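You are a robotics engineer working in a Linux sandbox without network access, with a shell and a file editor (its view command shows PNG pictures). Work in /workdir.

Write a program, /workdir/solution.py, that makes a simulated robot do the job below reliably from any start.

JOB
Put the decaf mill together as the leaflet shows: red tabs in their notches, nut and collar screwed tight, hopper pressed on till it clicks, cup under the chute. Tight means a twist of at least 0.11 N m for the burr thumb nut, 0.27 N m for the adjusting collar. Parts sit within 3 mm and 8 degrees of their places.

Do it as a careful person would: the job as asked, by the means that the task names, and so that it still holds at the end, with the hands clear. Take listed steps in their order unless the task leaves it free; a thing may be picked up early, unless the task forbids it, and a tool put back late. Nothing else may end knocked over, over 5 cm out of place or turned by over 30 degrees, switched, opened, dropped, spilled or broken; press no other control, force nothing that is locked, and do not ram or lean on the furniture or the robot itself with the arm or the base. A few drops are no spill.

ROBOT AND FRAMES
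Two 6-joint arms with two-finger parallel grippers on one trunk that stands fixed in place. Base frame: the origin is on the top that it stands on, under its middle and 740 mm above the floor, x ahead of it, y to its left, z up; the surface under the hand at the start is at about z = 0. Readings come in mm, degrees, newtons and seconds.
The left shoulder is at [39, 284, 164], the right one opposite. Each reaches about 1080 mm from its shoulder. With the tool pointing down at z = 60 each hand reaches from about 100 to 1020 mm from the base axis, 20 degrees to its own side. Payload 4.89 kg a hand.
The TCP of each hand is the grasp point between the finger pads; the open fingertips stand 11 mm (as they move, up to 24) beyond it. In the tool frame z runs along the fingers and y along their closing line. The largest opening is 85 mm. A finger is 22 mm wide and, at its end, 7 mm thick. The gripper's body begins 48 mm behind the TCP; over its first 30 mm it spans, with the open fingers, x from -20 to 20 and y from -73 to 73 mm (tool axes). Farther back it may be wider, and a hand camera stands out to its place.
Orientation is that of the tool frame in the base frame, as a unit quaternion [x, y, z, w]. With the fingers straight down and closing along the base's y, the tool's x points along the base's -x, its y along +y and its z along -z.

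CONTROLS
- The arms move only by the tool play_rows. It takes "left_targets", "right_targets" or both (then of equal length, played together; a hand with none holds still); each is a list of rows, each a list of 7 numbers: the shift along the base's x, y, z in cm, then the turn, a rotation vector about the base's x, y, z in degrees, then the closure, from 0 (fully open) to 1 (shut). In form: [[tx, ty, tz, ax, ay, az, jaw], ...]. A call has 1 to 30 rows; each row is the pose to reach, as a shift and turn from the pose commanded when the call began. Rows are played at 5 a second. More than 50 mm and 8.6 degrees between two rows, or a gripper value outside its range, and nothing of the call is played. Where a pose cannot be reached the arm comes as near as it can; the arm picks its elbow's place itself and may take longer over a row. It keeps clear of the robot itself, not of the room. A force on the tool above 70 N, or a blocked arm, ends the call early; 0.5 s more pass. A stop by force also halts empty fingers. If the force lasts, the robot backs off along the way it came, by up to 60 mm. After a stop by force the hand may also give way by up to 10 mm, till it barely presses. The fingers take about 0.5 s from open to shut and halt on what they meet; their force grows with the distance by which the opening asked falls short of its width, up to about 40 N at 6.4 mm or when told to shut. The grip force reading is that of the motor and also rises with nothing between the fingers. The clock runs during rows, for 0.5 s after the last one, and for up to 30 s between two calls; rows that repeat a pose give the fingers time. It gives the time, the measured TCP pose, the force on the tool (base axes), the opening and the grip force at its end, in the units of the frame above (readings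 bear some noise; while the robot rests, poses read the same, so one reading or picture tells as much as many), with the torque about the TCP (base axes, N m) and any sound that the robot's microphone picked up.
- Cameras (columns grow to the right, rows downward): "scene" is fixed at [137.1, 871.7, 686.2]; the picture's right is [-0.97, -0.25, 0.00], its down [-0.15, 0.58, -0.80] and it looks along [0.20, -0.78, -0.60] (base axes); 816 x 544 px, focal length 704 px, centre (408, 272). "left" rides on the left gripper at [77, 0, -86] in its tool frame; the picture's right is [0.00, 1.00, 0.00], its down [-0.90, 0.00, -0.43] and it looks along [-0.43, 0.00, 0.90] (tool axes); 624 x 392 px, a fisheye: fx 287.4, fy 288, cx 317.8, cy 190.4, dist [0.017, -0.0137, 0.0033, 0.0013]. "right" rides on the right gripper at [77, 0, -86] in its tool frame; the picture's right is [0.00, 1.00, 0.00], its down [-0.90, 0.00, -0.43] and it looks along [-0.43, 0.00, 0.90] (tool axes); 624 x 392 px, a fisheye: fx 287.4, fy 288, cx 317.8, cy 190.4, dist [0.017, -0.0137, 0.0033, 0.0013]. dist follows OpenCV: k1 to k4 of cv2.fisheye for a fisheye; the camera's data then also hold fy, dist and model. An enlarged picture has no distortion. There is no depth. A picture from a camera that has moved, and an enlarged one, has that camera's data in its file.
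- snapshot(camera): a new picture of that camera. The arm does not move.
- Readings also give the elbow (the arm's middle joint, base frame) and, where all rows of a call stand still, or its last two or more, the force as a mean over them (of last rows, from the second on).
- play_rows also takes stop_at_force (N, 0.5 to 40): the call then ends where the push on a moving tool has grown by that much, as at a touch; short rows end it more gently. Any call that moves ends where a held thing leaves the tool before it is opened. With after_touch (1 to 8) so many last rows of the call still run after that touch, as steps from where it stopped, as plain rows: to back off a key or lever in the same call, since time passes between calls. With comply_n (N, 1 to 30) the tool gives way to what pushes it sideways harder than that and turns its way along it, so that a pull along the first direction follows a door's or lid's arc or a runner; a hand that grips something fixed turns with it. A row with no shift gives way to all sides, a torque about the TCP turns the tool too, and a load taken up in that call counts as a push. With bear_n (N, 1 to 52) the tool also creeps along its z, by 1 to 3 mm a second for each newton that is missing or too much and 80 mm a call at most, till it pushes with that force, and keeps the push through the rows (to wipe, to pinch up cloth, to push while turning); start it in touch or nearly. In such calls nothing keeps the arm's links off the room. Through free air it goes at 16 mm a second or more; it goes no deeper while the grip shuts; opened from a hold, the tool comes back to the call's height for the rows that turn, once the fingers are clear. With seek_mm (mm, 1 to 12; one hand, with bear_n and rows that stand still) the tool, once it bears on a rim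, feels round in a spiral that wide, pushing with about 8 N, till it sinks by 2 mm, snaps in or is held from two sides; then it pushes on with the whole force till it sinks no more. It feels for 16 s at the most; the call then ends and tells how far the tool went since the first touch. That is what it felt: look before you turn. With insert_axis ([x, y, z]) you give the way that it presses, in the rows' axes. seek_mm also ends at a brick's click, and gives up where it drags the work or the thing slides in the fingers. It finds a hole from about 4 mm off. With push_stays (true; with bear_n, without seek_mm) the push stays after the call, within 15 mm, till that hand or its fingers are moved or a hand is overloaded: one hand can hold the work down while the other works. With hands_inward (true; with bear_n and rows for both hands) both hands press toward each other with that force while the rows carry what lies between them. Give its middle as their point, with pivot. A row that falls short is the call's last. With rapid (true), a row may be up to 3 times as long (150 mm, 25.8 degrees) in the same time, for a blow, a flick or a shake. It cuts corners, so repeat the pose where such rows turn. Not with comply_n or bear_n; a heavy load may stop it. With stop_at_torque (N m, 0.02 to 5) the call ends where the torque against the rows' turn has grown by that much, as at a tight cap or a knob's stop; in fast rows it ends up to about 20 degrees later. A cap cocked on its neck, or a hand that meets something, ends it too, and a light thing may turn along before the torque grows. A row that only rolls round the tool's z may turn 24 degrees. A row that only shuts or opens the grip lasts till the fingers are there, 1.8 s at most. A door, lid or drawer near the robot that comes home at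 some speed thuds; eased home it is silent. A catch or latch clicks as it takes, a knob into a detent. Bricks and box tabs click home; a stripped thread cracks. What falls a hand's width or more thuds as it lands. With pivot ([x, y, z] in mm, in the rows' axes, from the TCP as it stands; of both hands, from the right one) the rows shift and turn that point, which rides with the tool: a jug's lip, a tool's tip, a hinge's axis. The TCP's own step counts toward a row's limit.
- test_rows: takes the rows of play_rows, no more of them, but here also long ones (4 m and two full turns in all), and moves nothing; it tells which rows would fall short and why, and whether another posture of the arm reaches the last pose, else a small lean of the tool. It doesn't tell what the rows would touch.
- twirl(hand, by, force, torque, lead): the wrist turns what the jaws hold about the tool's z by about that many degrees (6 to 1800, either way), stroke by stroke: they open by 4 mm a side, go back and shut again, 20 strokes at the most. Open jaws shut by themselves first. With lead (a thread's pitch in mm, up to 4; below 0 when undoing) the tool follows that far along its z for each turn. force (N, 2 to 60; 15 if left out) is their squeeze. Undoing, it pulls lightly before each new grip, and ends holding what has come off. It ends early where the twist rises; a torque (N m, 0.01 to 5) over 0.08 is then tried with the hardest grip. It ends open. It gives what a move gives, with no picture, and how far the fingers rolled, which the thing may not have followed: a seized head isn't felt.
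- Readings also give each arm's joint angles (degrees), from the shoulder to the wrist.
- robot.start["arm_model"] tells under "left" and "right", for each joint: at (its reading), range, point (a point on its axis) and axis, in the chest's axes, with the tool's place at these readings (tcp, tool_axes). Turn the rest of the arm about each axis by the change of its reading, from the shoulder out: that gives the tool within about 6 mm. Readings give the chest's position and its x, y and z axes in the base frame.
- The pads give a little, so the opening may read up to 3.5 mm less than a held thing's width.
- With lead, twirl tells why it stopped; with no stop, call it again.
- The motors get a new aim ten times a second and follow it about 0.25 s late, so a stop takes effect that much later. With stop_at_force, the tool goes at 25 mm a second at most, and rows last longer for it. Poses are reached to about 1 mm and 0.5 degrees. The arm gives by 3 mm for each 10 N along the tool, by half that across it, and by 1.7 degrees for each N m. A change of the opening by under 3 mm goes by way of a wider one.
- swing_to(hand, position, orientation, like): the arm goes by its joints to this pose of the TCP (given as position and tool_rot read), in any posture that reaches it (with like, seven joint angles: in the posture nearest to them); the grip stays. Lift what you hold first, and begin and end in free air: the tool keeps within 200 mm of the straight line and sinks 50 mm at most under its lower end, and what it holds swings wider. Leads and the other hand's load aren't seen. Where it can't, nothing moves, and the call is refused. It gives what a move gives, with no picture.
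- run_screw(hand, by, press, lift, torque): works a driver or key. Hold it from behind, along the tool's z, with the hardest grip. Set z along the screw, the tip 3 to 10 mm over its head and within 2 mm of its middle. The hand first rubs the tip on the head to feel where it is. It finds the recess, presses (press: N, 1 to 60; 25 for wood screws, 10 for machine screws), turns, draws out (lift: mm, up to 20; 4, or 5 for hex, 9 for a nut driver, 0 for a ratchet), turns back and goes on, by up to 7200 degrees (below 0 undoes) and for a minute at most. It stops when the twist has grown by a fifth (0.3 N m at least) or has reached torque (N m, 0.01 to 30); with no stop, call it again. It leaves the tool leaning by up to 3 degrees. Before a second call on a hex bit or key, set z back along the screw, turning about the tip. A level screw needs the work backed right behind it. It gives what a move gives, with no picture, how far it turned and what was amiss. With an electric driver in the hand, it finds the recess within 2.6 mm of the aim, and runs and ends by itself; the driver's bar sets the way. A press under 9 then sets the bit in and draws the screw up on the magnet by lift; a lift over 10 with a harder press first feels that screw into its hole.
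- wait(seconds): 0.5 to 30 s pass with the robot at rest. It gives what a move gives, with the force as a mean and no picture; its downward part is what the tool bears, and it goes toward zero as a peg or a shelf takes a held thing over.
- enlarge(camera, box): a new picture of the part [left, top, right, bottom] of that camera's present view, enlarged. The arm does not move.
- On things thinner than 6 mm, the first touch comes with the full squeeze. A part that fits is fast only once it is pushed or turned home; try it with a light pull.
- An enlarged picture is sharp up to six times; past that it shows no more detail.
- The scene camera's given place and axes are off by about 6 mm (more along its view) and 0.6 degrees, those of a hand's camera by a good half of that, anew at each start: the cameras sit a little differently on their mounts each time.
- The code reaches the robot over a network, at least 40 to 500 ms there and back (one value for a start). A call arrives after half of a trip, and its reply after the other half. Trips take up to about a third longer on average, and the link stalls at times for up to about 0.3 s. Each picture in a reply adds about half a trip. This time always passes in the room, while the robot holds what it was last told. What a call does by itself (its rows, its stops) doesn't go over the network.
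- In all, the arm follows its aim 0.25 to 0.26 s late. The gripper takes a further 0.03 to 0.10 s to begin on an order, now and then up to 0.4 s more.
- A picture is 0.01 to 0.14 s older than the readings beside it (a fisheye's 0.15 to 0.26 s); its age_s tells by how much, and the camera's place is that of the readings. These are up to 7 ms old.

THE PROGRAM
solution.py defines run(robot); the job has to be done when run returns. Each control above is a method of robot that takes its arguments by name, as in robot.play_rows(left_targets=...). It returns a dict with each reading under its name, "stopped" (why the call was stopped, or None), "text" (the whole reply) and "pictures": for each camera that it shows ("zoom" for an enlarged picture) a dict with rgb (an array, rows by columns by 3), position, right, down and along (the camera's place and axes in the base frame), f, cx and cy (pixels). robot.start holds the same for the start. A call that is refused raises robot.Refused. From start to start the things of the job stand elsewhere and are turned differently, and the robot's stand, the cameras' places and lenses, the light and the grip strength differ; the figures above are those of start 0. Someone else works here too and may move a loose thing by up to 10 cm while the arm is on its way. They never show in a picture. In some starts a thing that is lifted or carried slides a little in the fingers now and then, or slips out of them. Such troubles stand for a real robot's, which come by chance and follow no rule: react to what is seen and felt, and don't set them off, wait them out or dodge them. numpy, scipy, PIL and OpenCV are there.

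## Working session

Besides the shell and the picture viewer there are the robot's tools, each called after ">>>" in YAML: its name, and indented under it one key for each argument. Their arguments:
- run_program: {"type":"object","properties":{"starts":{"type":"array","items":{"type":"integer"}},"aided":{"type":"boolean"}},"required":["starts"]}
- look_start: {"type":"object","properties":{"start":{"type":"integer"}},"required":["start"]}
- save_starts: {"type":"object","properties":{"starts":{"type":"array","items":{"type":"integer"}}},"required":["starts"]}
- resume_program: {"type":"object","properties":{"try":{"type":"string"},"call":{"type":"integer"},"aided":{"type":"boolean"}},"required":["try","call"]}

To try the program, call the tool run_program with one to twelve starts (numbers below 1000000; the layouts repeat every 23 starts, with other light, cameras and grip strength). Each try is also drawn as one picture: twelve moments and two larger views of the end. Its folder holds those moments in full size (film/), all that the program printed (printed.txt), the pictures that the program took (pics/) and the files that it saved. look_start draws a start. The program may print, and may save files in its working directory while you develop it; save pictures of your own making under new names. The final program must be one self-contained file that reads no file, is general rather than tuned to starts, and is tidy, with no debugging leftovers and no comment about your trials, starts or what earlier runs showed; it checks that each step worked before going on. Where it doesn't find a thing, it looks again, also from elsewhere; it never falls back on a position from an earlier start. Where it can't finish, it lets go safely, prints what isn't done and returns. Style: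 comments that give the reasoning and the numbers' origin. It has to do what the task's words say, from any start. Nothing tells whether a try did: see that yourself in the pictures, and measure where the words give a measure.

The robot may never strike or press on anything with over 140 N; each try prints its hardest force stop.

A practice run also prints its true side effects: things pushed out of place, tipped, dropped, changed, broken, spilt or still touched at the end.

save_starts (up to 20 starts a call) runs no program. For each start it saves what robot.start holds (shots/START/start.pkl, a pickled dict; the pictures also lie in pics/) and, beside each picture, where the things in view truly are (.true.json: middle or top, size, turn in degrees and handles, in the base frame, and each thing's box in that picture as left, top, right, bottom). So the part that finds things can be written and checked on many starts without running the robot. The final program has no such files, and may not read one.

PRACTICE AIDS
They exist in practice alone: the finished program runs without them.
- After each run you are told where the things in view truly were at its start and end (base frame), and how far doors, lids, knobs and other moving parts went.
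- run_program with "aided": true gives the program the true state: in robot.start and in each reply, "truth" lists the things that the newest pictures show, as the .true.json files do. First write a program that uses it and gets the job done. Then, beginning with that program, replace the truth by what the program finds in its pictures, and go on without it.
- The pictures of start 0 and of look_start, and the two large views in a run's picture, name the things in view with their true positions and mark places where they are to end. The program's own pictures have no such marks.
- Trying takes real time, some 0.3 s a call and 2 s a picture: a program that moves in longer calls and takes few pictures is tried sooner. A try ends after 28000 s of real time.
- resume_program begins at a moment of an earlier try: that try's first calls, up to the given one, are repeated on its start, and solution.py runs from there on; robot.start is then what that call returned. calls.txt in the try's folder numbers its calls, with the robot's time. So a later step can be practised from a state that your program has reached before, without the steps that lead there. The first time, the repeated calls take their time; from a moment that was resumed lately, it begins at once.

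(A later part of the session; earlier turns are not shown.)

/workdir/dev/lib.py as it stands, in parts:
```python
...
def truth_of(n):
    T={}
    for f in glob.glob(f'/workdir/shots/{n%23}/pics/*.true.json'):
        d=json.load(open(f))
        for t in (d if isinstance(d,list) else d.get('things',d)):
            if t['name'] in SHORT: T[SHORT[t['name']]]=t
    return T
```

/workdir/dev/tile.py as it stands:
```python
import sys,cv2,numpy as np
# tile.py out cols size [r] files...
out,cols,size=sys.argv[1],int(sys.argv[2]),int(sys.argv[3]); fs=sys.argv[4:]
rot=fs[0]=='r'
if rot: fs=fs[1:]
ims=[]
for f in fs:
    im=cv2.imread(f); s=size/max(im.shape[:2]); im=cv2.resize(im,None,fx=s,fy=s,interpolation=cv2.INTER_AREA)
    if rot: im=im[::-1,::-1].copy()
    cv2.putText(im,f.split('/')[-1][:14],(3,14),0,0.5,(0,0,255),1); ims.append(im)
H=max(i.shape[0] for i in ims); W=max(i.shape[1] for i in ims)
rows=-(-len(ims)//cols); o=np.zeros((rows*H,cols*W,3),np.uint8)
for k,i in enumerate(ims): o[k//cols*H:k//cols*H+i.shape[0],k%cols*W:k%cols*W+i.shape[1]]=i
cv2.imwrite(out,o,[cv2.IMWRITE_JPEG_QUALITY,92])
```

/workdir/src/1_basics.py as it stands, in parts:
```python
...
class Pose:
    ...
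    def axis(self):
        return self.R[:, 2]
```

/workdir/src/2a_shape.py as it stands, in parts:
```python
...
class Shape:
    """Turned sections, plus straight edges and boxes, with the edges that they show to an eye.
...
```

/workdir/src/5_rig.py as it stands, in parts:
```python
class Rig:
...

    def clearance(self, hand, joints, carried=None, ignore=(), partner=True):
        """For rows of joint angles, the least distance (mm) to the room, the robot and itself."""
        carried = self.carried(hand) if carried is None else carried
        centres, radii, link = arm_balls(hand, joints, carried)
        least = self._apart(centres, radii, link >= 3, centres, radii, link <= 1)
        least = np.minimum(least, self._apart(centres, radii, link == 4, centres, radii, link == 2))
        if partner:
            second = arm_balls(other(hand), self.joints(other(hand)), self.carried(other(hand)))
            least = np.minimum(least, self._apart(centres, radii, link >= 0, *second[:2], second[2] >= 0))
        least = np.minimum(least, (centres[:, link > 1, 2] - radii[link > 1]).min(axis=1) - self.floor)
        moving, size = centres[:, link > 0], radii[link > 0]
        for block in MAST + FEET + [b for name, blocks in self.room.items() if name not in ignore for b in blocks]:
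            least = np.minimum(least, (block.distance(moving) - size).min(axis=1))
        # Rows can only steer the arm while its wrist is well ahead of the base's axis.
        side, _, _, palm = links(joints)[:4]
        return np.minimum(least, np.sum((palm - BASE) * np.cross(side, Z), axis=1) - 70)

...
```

>>> run_program:
  starts: [8,15]
  aided: true

```text
start 8: the program ran to its end; ended at 13 s after 12 calls; force stops 0; side effects: none; picture: runs/010_start8/film.png
truly, at the start (base frame, mm): decaf mill middle [240.0, 10.0, 84.0], turned -90.0 degrees; grounds sweeper middle [76.0, 90.0, 7.0], turned 41.0 degrees; cone burr middle [42.0, 172.0, 9.0], turned 25.0 degrees; ring burr middle [93.0, 270.0, 22.0], turned 7.0 degrees; hopper seal middle [123.0, -103.0, 13.0], turned 90.0 degrees; small hopper lid middle [128.0, -245.0, 22.0], turned 32.0 degrees; grounds cup middle [257.0, -166.0, 36.0], turned 153.0 degrees; burr thumb nut middle [179.0, 145.0, 15.0], turned -14.0 degrees; adjusting collar middle [309.0, 162.0, 17.0], turned -49.0 degrees; small hopper middle [388.0, -251.0, 40.0], turned -149.0 degrees; mill leaflet middle [510.0, 338.0, 133.0], turned -88.0 degrees; mill parts board middle [240.0, 220.0, 4.0], turned -90.0 degrees
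truly, at the end (base frame, mm): decaf mill middle [240.0, 10.0, 84.0], turned -90.0 degrees; grounds sweeper middle [76.0, 90.0, 7.0], turned 41.0 degrees; cone burr middle [42.0, 172.0, 9.0], turned 25.0 degrees; ring burr middle [93.0, 270.0, 22.0], turned 7.0 degrees; hopper seal middle [123.0, -103.0, 13.0], turned 90.0 degrees; small hopper lid middle [128.0, -245.0, 22.0], turned 32.0 degrees; grounds cup middle [257.0, -166.0, 36.0], turned 153.0 degrees; burr thumb nut middle [179.0, 145.0, 15.0], turned -14.0 degrees; adjusting collar middle [309.0, 162.0, 17.0], turned -49.0 degrees; small hopper middle [388.0, -251.0, 40.0], turned -149.0 degrees; mill fittings board middle [231.0, -193.0, 4.0], turned -86.0 degrees; mill parts board middle [240.0, 220.0, 4.0], turned -90.0 degrees; mill leaflet middle [510.0, 338.0, 133.0], turned -88.0 degrees
11.9

start 15: the program ran to its end; ended at 14 s after 12 calls; force stops 0; side effects: none; picture: runs/010_start15/film.png
truly, at the start (base frame, mm): decaf mill middle [289.0, 46.0, 84.0], turned -90.0 degrees; grounds sweeper middle [312.0, 159.0, 13.0], turned 19.0 degrees; cone burr middle [387.0, 355.0, 17.0], turned 46.0 degrees; ring burr middle [49.0, 282.0, 18.0], turned 90.0 degrees; hopper seal middle [89.0, -84.0, 5.0], turned -118.0 degrees; small hopper lid middle [322.0, -95.0, 22.0], turned -10.0 degrees; grounds cup middle [439.0, -91.0, 32.0], turned 176.0 degrees; burr thumb nut middle [464.0, 49.0, 7.0], turned -49.0 degrees; adjusting collar middle [101.0, 148.0, 9.0], turned 76.0 degrees; small hopper middle [313.0, -216.0, 44.0], turned -174.0 degrees; mill leaflet middle [551.0, 325.0, 133.0], turned -91.0 degrees; mill fittings board middle [293.0, -150.0, 4.0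], turned -90.0 degrees
truly, at the end (base frame, mm): decaf mill middle [289.0, 46.0, 84.0], turned -90.0 degrees; grounds sweeper middle [312.0, 159.0, 13.0], turned 19.0 degrees; cone burr middle [387.0, 355.0, 17.0], turned 46.0 degrees; ring burr middle [49.0, 282.0, 18.0], turned 90.0 degrees; hopper seal middle [89.0, -84.0, 5.0], turned -118.0 degrees; small hopper lid middle [322.0, -95.0, 22.0], turned -10.0 degrees; grounds cup middle [439.0, -91.0, 32.0], turned 176.0 degrees; burr thumb nut middle [464.0, 49.0, 7.0], turned -49.0 degrees; adjusting collar middle [101.0, 148.0, 9.0], turned 76.0 degrees; small hopper middle [313.0, -216.0, 44.0], turned -174.0 degrees; mill fittings board middle [293.0, -150.0, 4.0], turned -90.0 degrees; mill parts board middle [290.0, 270.0, 4.0], turned -90.0 degrees
12.4
```

```bash
cd /workdir && ls runs/010_start8/pics; python3 dev/tile.py view/a.jpg 4 480 r $(ls runs/010_start8/pics/*zoom*.png)
```

```text
000_left.json
000_left.png
000_right.json
000_right.png
000_scene.json
000_scene.png
002_zoom.json
002_zoom.png
003_zoom.json
003_zoom.png
005_zoom.json
005_zoom.png
007_zoom.json
007_zoom.png
009_zoom.json
009_zoom.png
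010_zoom.json
010_zoom.png
013_zoom.json
013_zoom.png
014_zoom.json
014_zoom.png
```

View /workdir/view/a.jpg

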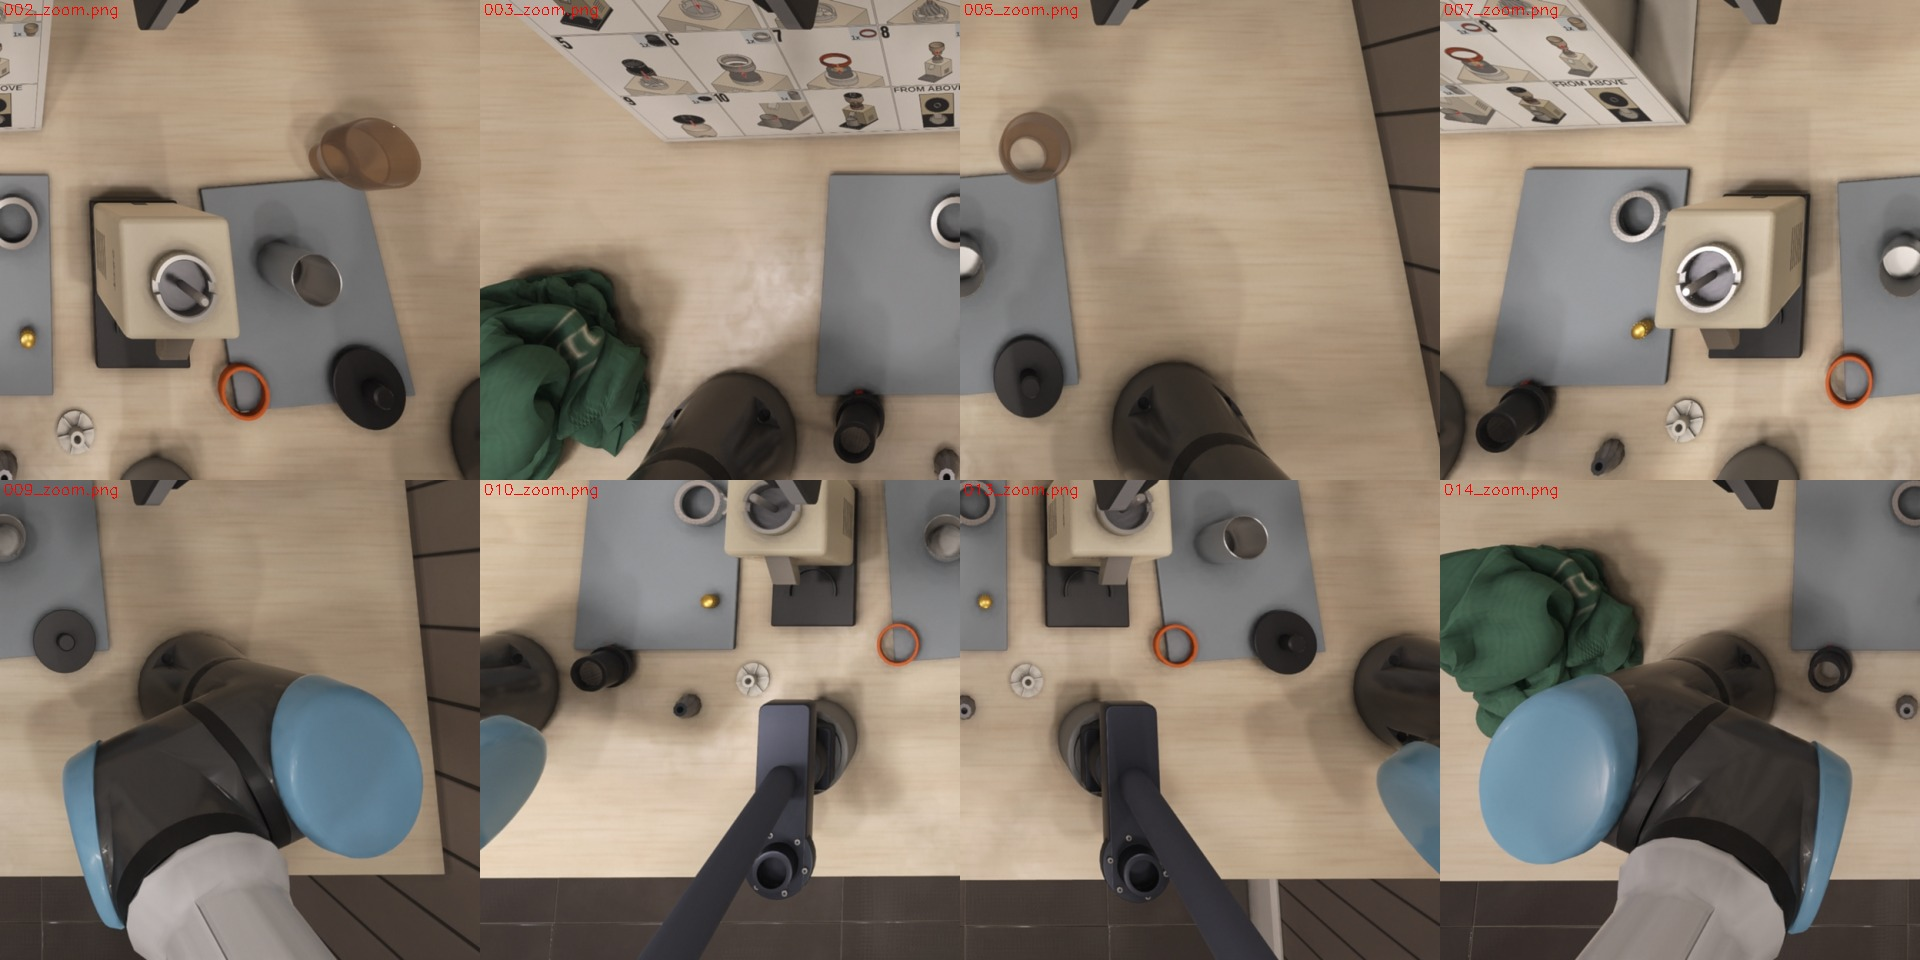

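```bash
cd /workdir && cat dev/t2.py | head -60; ls runs/006_start14/pics | grep png | tr '\n' ' '; echo; ls runs/007_start14/pics | grep png | tr '\n' ' '; sed -n 1,60p dev/t3.py
```

```text
def run(robot):
    b=B(robot); T=truth(robot.start)
    o=b.move('left',[470,329,300],ry(-25)@DOWN)
    L=np.array(T['mill leaflet']['centre'])
    # panels
    for dy in (50,-50,-150,150):
        b.move('left',[480,329+dy,300],ry(-25)@DOWN)
        for k,(dx,dz) in enumerate(((38,58),(-17,-18),(-65,-85))):
            b.zoom('left',L+[dx,dy,dz],52)
    b.move('left',[400,250,300],DOWN)
    M=np.array(T['decaf mill']['centre'])+[33,-7,60]
    b.aim('left',M,DOWN,190); b.zoom('left',M,45)
    b.aim('left',M,ry(25)@DOWN,160); b.zoom('left',M,45)
    b.aim('left',M,rz(-60)@ry(-40)@DOWN,200); b.zoom('left',M,45)
    b.move('left',[400,150,300],DOWN)
    for n in ('cone burr','ring burr','adjusting collar','burr thumb nut'):
        P=np.array(T[n]['centre']); r=max(T[n]['size'])*0.75
        b.aim('left',P,ry(10)@DOWN,165); b.zoom('left',P,r)
        b.zoom('scene',P,r)
        b.move('left',b.pose('left')[0]+[0,0,100],DOWN)
    b.move('left',[400,300,330],DOWN)
    b.move('right',[300,-200,330],DOWN)
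    for n in ('hopper seal','grounds cup','small hopper lid','small hopper','grounds sweeper'):
        P=np.array(T[n]['centre']); r=max(T[n]['size'])*0.75
        b.aim('right',P,ry(0)@DOWN,230); b.zoom('right',P,r)
        b.zoom('scene',P,r)
    b.zoom('scene',T['decaf mill']['centre'],130)
    b.zoom('scene',M,50)
000_left.png 000_right.png 000_scene.png 003_zoom.png 004_zoom.png 005_zoom.png 008_zoom.png 009_zoom.png 010_zoom.png 012_zoom.png 013_zoom.png 014_zoom.png 017_zoom.png 018_zoom.png 019_zoom.png 023_zoom.png 025_zoom.png 028_zoom.png 031_zoom.png 033_zoom.png 036_zoom.png 037_zoom.png 041_zoom.png 042_zoom.png 046_zoom.png 047_zoom.png 053_zoom.png 054_zoom.png 056_zoom.png 057_zoom.png 060_zoom.png 061_zoom.png 063_zoom.png 064_zoom.png 066_zoom.png 067_zoom.png 069_zoom.png 070_zoom.png 
000_left.png 000_right.png 000_scene.png 048_zoom.png 050_zoom.png 051_zoom.png 054_zoom.png 055_zoom.png 061_zoom.png 065_zoom.png 067_zoom.png 080_zoom.png 083_zoom.png 086_zoom.png 098_zoom.png 102_zoom.png 104_zoom.png 116_zoom.png 120_zoom.png 122_zoom.png 134_zoom.png 137_zoom.png 140_zoom.png 155_zoom.png 159_zoom.png 161_zoom.png 172_zoom.png 176_zoom.png 178_zoom.png 189_zoom.png 192_zoom.png 195_zoom.png 206_zoom.png 209_zoom.png 211_zoom.png def tip(g): return 11+(np.sqrt(57.15**2-(g/2-5)**2)-43.04)*13/14.1
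def run(robot):
    b=B(robot); T=truth(robot.start)
    b.move('left',[400,200,300],DOWN); b.move('left',[440,160,70],DOWN); b.show('left','at 440,160,70')
    for d in ([0,0,0],[.03,0,0],[.03,0,0],[0,.03,0],[0,0,.03],[-.06,-.03,-.03],[0,0,0]):
        b.play('left',[d+[0,0,0,0]]); b.show('left',str(d)); print(b.last['left_tool_rot'])
    for jaw in (0,.2,.4,.6,.8,1):
        b.move('left',[440,160,40],DOWN,jaw); b.play('left',[[0,0,0,0,0,0,jaw]]*2); b.show('left',f'jaw {jaw}')
        o=b.play('left',[[0,0,-.1*k,0,0,0,jaw] for k in range(1,29)],stop_at_force=3); b.show('left','touch')
        if jaw==0: print(o['text'])
        b.last=robot.wait(seconds=.5); b.show('left','wait')
    b.move('left',[400,200,300],DOWN,0)
    # observer: right camera level, looking along +y
    S=np.array([400,80,300.])
    Robs=rx(64.5)@rz(90)@DOWN
    print(Robs@CAMA, Robs@CAMP)
    b.move('right',[400,-250,380],DOWN)
    b.aim('right',S,Robs,230); b.show('right','obs')
    Rh=rz(-90)@DOWN
    b.move('left',S+[0,0,20],Rh,0); b.zoom('right',S+[0,0,70],110)
    b.play('left',[[0,0,0,0,0,0,.8]]*3); b.zoom('right',S+[0,0,70],110); b.zoom('right',S+[0,0,10],30)
    b.move('left',S+[0,0,20],DOWN,0); b.zoom('right',S+[0,0,90],130); b.zoom('right',S+[0,0,10],30)
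    for n,w,zt in (('burr thumb nut',18,7),('cone burr',28,1.5),('adjusting collar',59,9),('ring burr',43,24),('grounds sweeper',14,7)):
        t=T[n]; P=np.array(t['centre']); z=t['foot_top_z'][0]+zt+tip(w)
        Rg=DOWN if n not in('burr thumb nut','ring burr','cone burr') else rz(-90)@DOWN
        j=1-(w+14)/85
        b.move('left',[P[0],P[1],250],Rg,j); b.move('left',[P[0],P[1],z+20],Rg,j); b.move('left',[P[0],P[1],z],Rg,j,step=5); b.show('left',n)
        b.play('left',[[0,0,0,0,0,0,1]]*2); b.show('left','shut')
        b.zoom('left',P,45)
        b.move('left',[P[0],P[1],280],Rg); dz=z-P[2]
        b.move('left',S+[0,0,dz],Rh); b.show('left','shown'); r=max(t['size'])*.7+4
        b.zoom('right',S,r)
        R2=rx(-50)@Rh; b.move('left',S-R2@[0,0,dz],R2); b.zoom('right',S,r)
        b.move('left',[P[0],P[1],280],Rg); b.move('left',[P[0],P[1],z+20],Rg); b.move('left',[P[0],P[1],z+.5],Rg,step=5)
        b.play('left',[[0,0,0,0,0,0,j]]*2); b.move('left',[P[0],P[1],280],Rg)
    b.move('left',[400,300,380],DOWN,0); b.move('right',[400,-250,380],DOWN)
    S=np.array([400,-80,300.]); Robs=rx(-64.5)@rz(-90)@DOWN; b.aim('left',S,Robs,250); Rh=rz(90)@DOWN
    for n,w,zt in (('hopper seal',53,2),('small hopper lid',24,14),('small hopper',77,55),('grounds cup',54,40)):
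        t=T[n]; P=np.array(t['centre']); z=t['foot_top_z'][0]+zt+tip(w)
        Rg=DOWN if n!='small hopper' else rz(45)@DOWN
        j=max(0,1-(w+14)/85)
        b.move('right',[P[0],P[1],250],Rg,j); b.move('right',[P[0],P[1],z+40],Rg,j); b.move('right',[P[0],P[1],z],Rg,j,step=5); b.show('right',n)
        b.play('right',[[0,0,0,0,0,0,1]]*2); b.show('right','shut')
        b.zoom('right',P,55)
        b.move('right',[P[0],P[1],300],Rg); dz=z-P[2]
        b.move('right',S+[0,0,dz],Rh); b.show('right','shown'); r=max(t['size'])*.7+4
        b.zoom('left',S,r)
        R2=rx(50)@Rh; b.move('right',S-R2@[0,0,dz],R2); b.zoom('left',S,r)
        b.move('right',[P[0],P[1],300],Rg); b.move('right',[P[0],P[1],z+20],Rg); b.move('right',[P[0],P[1],z+.5],Rg,step=5)
        b.play('right',[[0,0,0,0,0,0,j]]*2); b.move('right',[P[0],P[1],300],Rg)
```

```bash
cd /workdir/runs/007_start14/pics && python3 ../../../dev/tile.py /workdir/view/a.jpg 6 330 061_zoom.png 080_zoom.png 098_zoom.png 116_zoom.png 134_zoom.png 155_zoom.png 065_zoom.png 083_zoom.png 102_zoom.png 120_zoom.png 137_zoom.png 159_zoom.png 067_zoom.png 086_zoom.png 104_zoom.png 122_zoom.png 140_zoom.png 161_zoom.png 172_zoom.png 176_zoom.png 178_zoom.png 189_zoom.png 195_zoom.png 206_zoom.png; cd ../../006_start14/pics;  python3 ../../../dev/tile.py /workdir/view/b.jpg 4 400 r 003_zoom.png 004_zoom.png 008_zoom.png 009_zoom.png  012_zoom.png 013_zoom.png 017_zoom.png 018_zoom.png
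```

```text
(no output)
```

View /workdir/view/a.jpg

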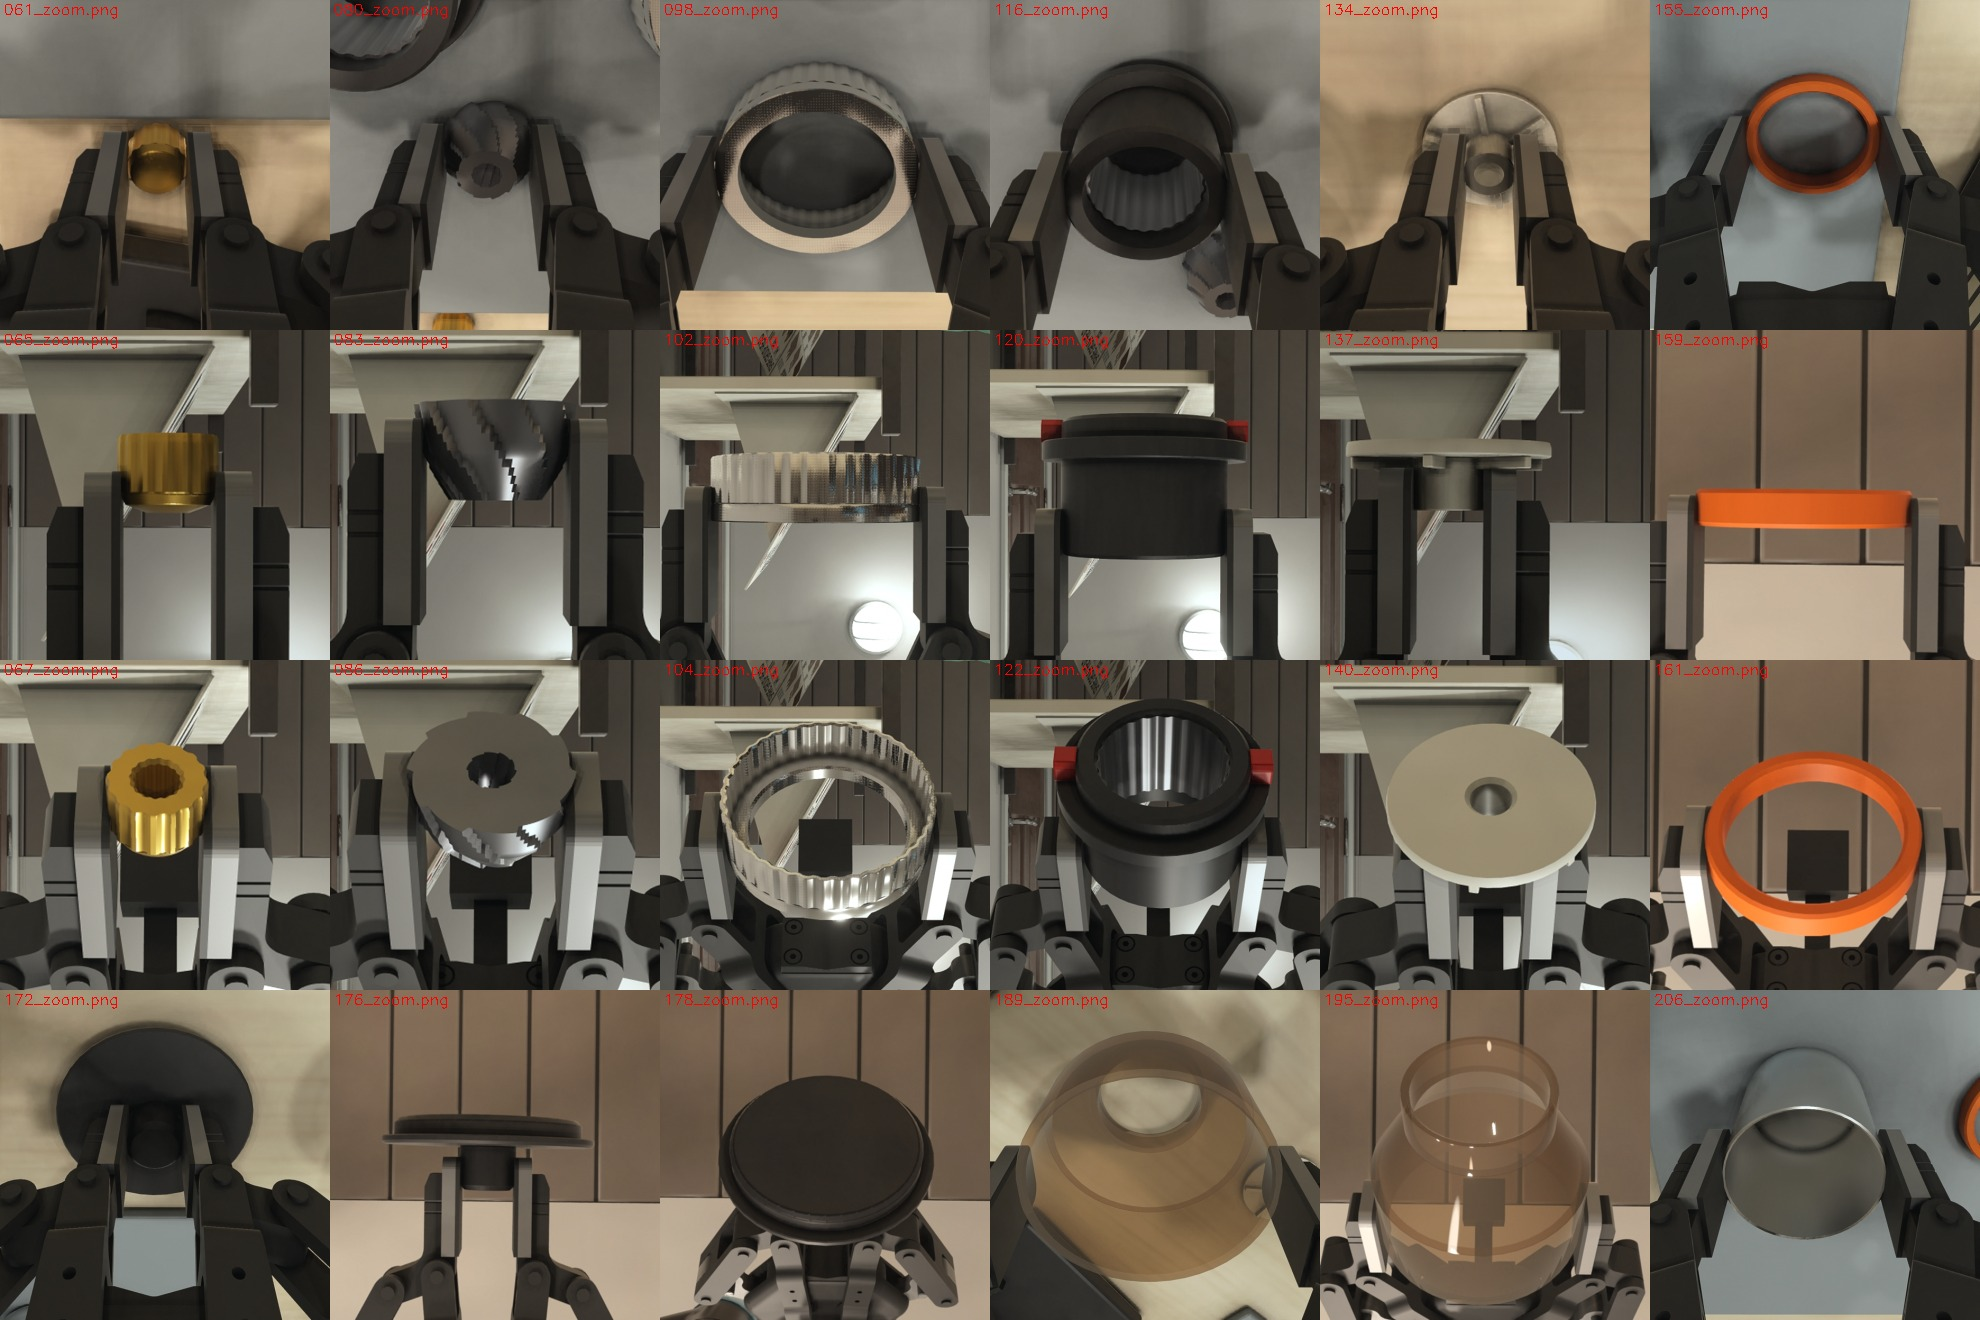

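View /workdir/view/b.jpg

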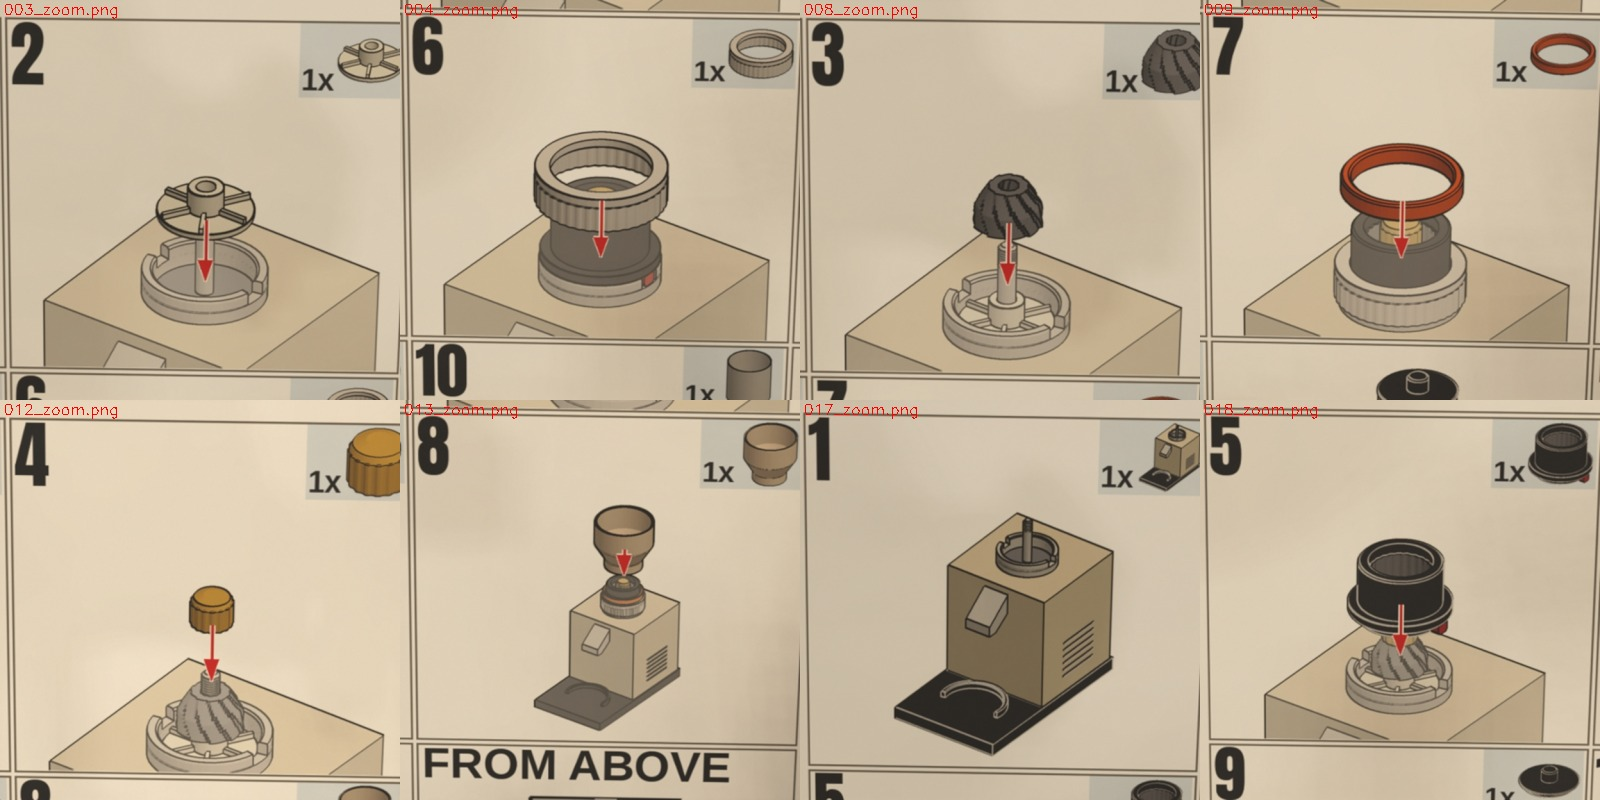

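```bash
cd /workdir && cat > src/2b_parts.py <<'E'
def tube(inner, outer, z0, z1):
    return [(inner, z0), (outer, z0), (outer, z1), (inner, z1)]


class Part:
    """shape: as it stands on the table, the way up that it is fitted
    grip:  height of the fingertips above its foot, and the opening that it then reads
    seat:  height of its foot above the table once it is on the mill
    entry: height of its foot when it first meets what it goes onto or into"""

    def __init__(self, title, shape, grip, seat, entry):
        self.title, self.shape, self.seat, self.entry = title, shape, seat, entry
        self.tips, self.width = grip


PARTS = {  # in the leaflet's order
    "sweeper": Part("grounds sweeper", Shape(
        [tube(4.25, 21, 0, 3), tube(4.25, 7.5, 0, 14)],
        [(21, 0), (21, 3), (7.5, 14), (4.25, 14)], [(7.5, 6, 7.5, 14)]),
        grip=(7.5, 15.7), seat=125, entry=167),
    "cone": Part("cone burr", Shape(
        [[(4.3, 0), (14.5, 0), (13.3, 9.5), (8.4, 18), (4.3, 18)]],
        [(14.5, 0), (8.4, 18), (4.3, 18)], [(14.5, 0, 13.3, 9.5), (13.3, 9.5, 8.4, 18)]),
        grip=(2.5, 27.9), seat=139, entry=167),
    "nut": Part("burr thumb nut", Shape(
        [[(0, 0), (9.2, 0), (9.2, 11), (8, 13), (4, 14.4), (0, 14.4)]],
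        [(9.2, 0), (9.2, 11), (8, 13)], [(9.2, 0, 9.2, 11)]),
        grip=(3.5, 18.3), seat=157, entry=167),
    "ring": Part("ring burr", Shape(
        [tube(16.5, 21.8, 0, 36), tube(16.5, 26.7, 6, 11)],
        [(21.8, 36), (16.5, 36), (26.7, 11), (26.7, 6)], [(21.8, 11, 21.8, 36)]),
        grip=(18, 43.6), seat=130, entry=136),
    "collar": Part("adjusting collar", Shape(
        [tube(28, 29.5, 0, 18), tube(22.5, 29.5, 14, 18)],
        [(29.5, 18), (22.5, 18), (29.5, 0), (22.5, 14)], [(29.5, 0, 29.5, 18)]),
        grip=(6, 59), seat=127, entry=152),
    "seal": Part("hopper seal", Shape(
        [tube(22, 26.7, 0, 9)],
        [(26.7, 8.3), (26.7, 0.7), (22, 8.3), (22, 1.5)], [(26.7, 0.7, 26.7, 8.3)]),
        grip=(2, 54.1), seat=145, entry=166),
    "hopper": Part("small hopper", Shape(  # clear plastic: it hides nothing
        [], [(38.5, 72), (36.1, 72), (25.3, 0), (22.9, 0), (36.1, 38)],
        [(38.5, 38, 38.5, 72), (25.3, 14, 38.5, 38), (25.3, 0, 25.3, 14)]),
        grip=(52, 79.7), seat=154, entry=166),
    "lid": Part("small hopper lid", Shape(
        [tube(0, 36, 0, 7), tube(0, 41, 7, 9.5), tube(0, 10.5, 7, 27)],
        [(41, 9.5), (41, 7), (10.5, 27)], [(10.5, 9.5, 10.5, 27)]),
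        grip=(13, 22.2), seat=219, entry=226),
    "cup": Part("grounds cup", Shape(
        [tube(25.2, 26.5, 0, 55), tube(0, 26.5, 0, 2)],
        [(26.5, 55), (25.7, 55), (26.5, 0)], [(26.5, 0, 26.5, 55)]),
        grip=(30, 53.1), seat=11.5, entry=11.5),
}

# The mill's frame: origin on the table under the shaft, x toward the chute, notches on the y axis.
PLATE, BODY = ((-60, -54.3, 0), (128, 54.3, 11.5)), ((-55, -50, 0), (45, 50, 125))
CHUTE = ((40, -13, 83), (77, 13, 121))
HOLDER = 80.5  # from the shaft to the middle of the cup's place


def mill_shape(outline):
    """The burr seat and the shaft; with `outline` also the straight edges of plate and chute."""
    lines = [((x, s * 23.2, 136.1), (x, s * 27.2, 136.1)) for x in (-5, 5) for s in (-1, 1)]
    if outline:
        lines += [((x, -48, 1), (x, 48, 1)) for x in (-60, 128)] + [((75.5, -12, 98), (75.5, 12, 98))]
        lines += [((-54, s * 54.3, 1), (122, s * 54.3, 1)) for s in (-1, 1)]
        lines += [((46, s * 12.7, 119), (75.5, s * 12.7, 98)) for s in (-1, 1)]
    return Shape([tube(22.9, 27.8, 124.8, 136.1), [(0, 125), (4, 125), (4, 165.8), (2.8, 167), (0, 167)]],
                 [(22.9, 136.1), (27.8, 136.1), (2.8, 167), (27.8, 124.8)], [(4, 135, 4, 155)], lines,
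                 [np.add(box, [[1, 1, 1], [-1, -1, -1]]) for box in (PLATE, BODY)])


SEAT, MILL = mill_shape(False), mill_shape(True)


E
python3 - <<'E'
s=open('/workdir/src/5_rig.py').read()
s=s.replace("def clearance(self, hand, joints, carried=None, ignore=(), partner=True):","def clearance(self, hand, joints, carried=None, ignore=(), partner=True, floor=None):")
s=s.replace("""        least = np.minimum(least, (centres[:, link > 1, 2] - radii[link > 1]).min(axis=1) - self.floor)
""","""        lowest = (centres[:, link > 1, 2] - radii[link > 1]).min(axis=1)
        least = np.minimum(least, lowest - (self.floor if floor is None else floor))
""")
open('/workdir/src/5_rig.py','w').write(s)
E
python3 - <<'E'
exec(open('/workdir/dev/lib.py').read())
import collections
T=truth_of(0); print(T['leaflet'],T['b1'],T['hopper'],T['collar'],sep='\n')
T=truth_of(5); print(T['cone'],T['sweeper'])
E
```

```text
{'name': 'mill leaflet', 'centre': [612.0, 332.0, 133.0], 'size': [420.0, 193.0, 265.0], 'yaw': -91.0, 'tilt': 0, 'foot_top_z': [0.0, 265.0], 'box': [217, 55, 624, 296]}
{'name': 'mill parts board', 'centre': [340.0, 220.0, 4.0], 'size': [210.0, 250.0, 8.0], 'yaw': -90.0, 'tilt': 0, 'foot_top_z': [0.0, 8.0], 'box': [226, -131, 453, 30]}
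{'name': 'small hopper', 'centre': [480.0, -249.0, 41.0], 'size': [77.0, 77.0, 72.0], 'yaw': -48.0, 'tilt': 14, 'foot_top_z': [-7.0, 89.0], 'box': [11, 33, 79, 111]}
{'name': 'adjusting collar', 'centre': [410.0, 335.0, 15.0], 'size': [59.0, 59.0, 18.0], 'yaw': -180.0, 'tilt': 12, 'foot_top_z': [0.0, 30.0], 'box': [394, -41, 448, 11]}
{'name': 'cone burr', 'centre': [418.0, 116.0, 15.0], 'size': [29.0, 29.0, 18.0], 'yaw': -14.0, 'tilt': 29, 'foot_top_z': [-1.0, 32.0], 'box': [146, 27, 172, 54]} {'name': 'grounds sweeper', 'centre': [208.0, 170.0, 13.0], 'size': [42.0, 40.0, 14.0], 'yaw': -170.0, 'tilt': 18, 'foot_top_z': [-1.0, 27.0], 'box': [178, -112, 217, -84]}
```

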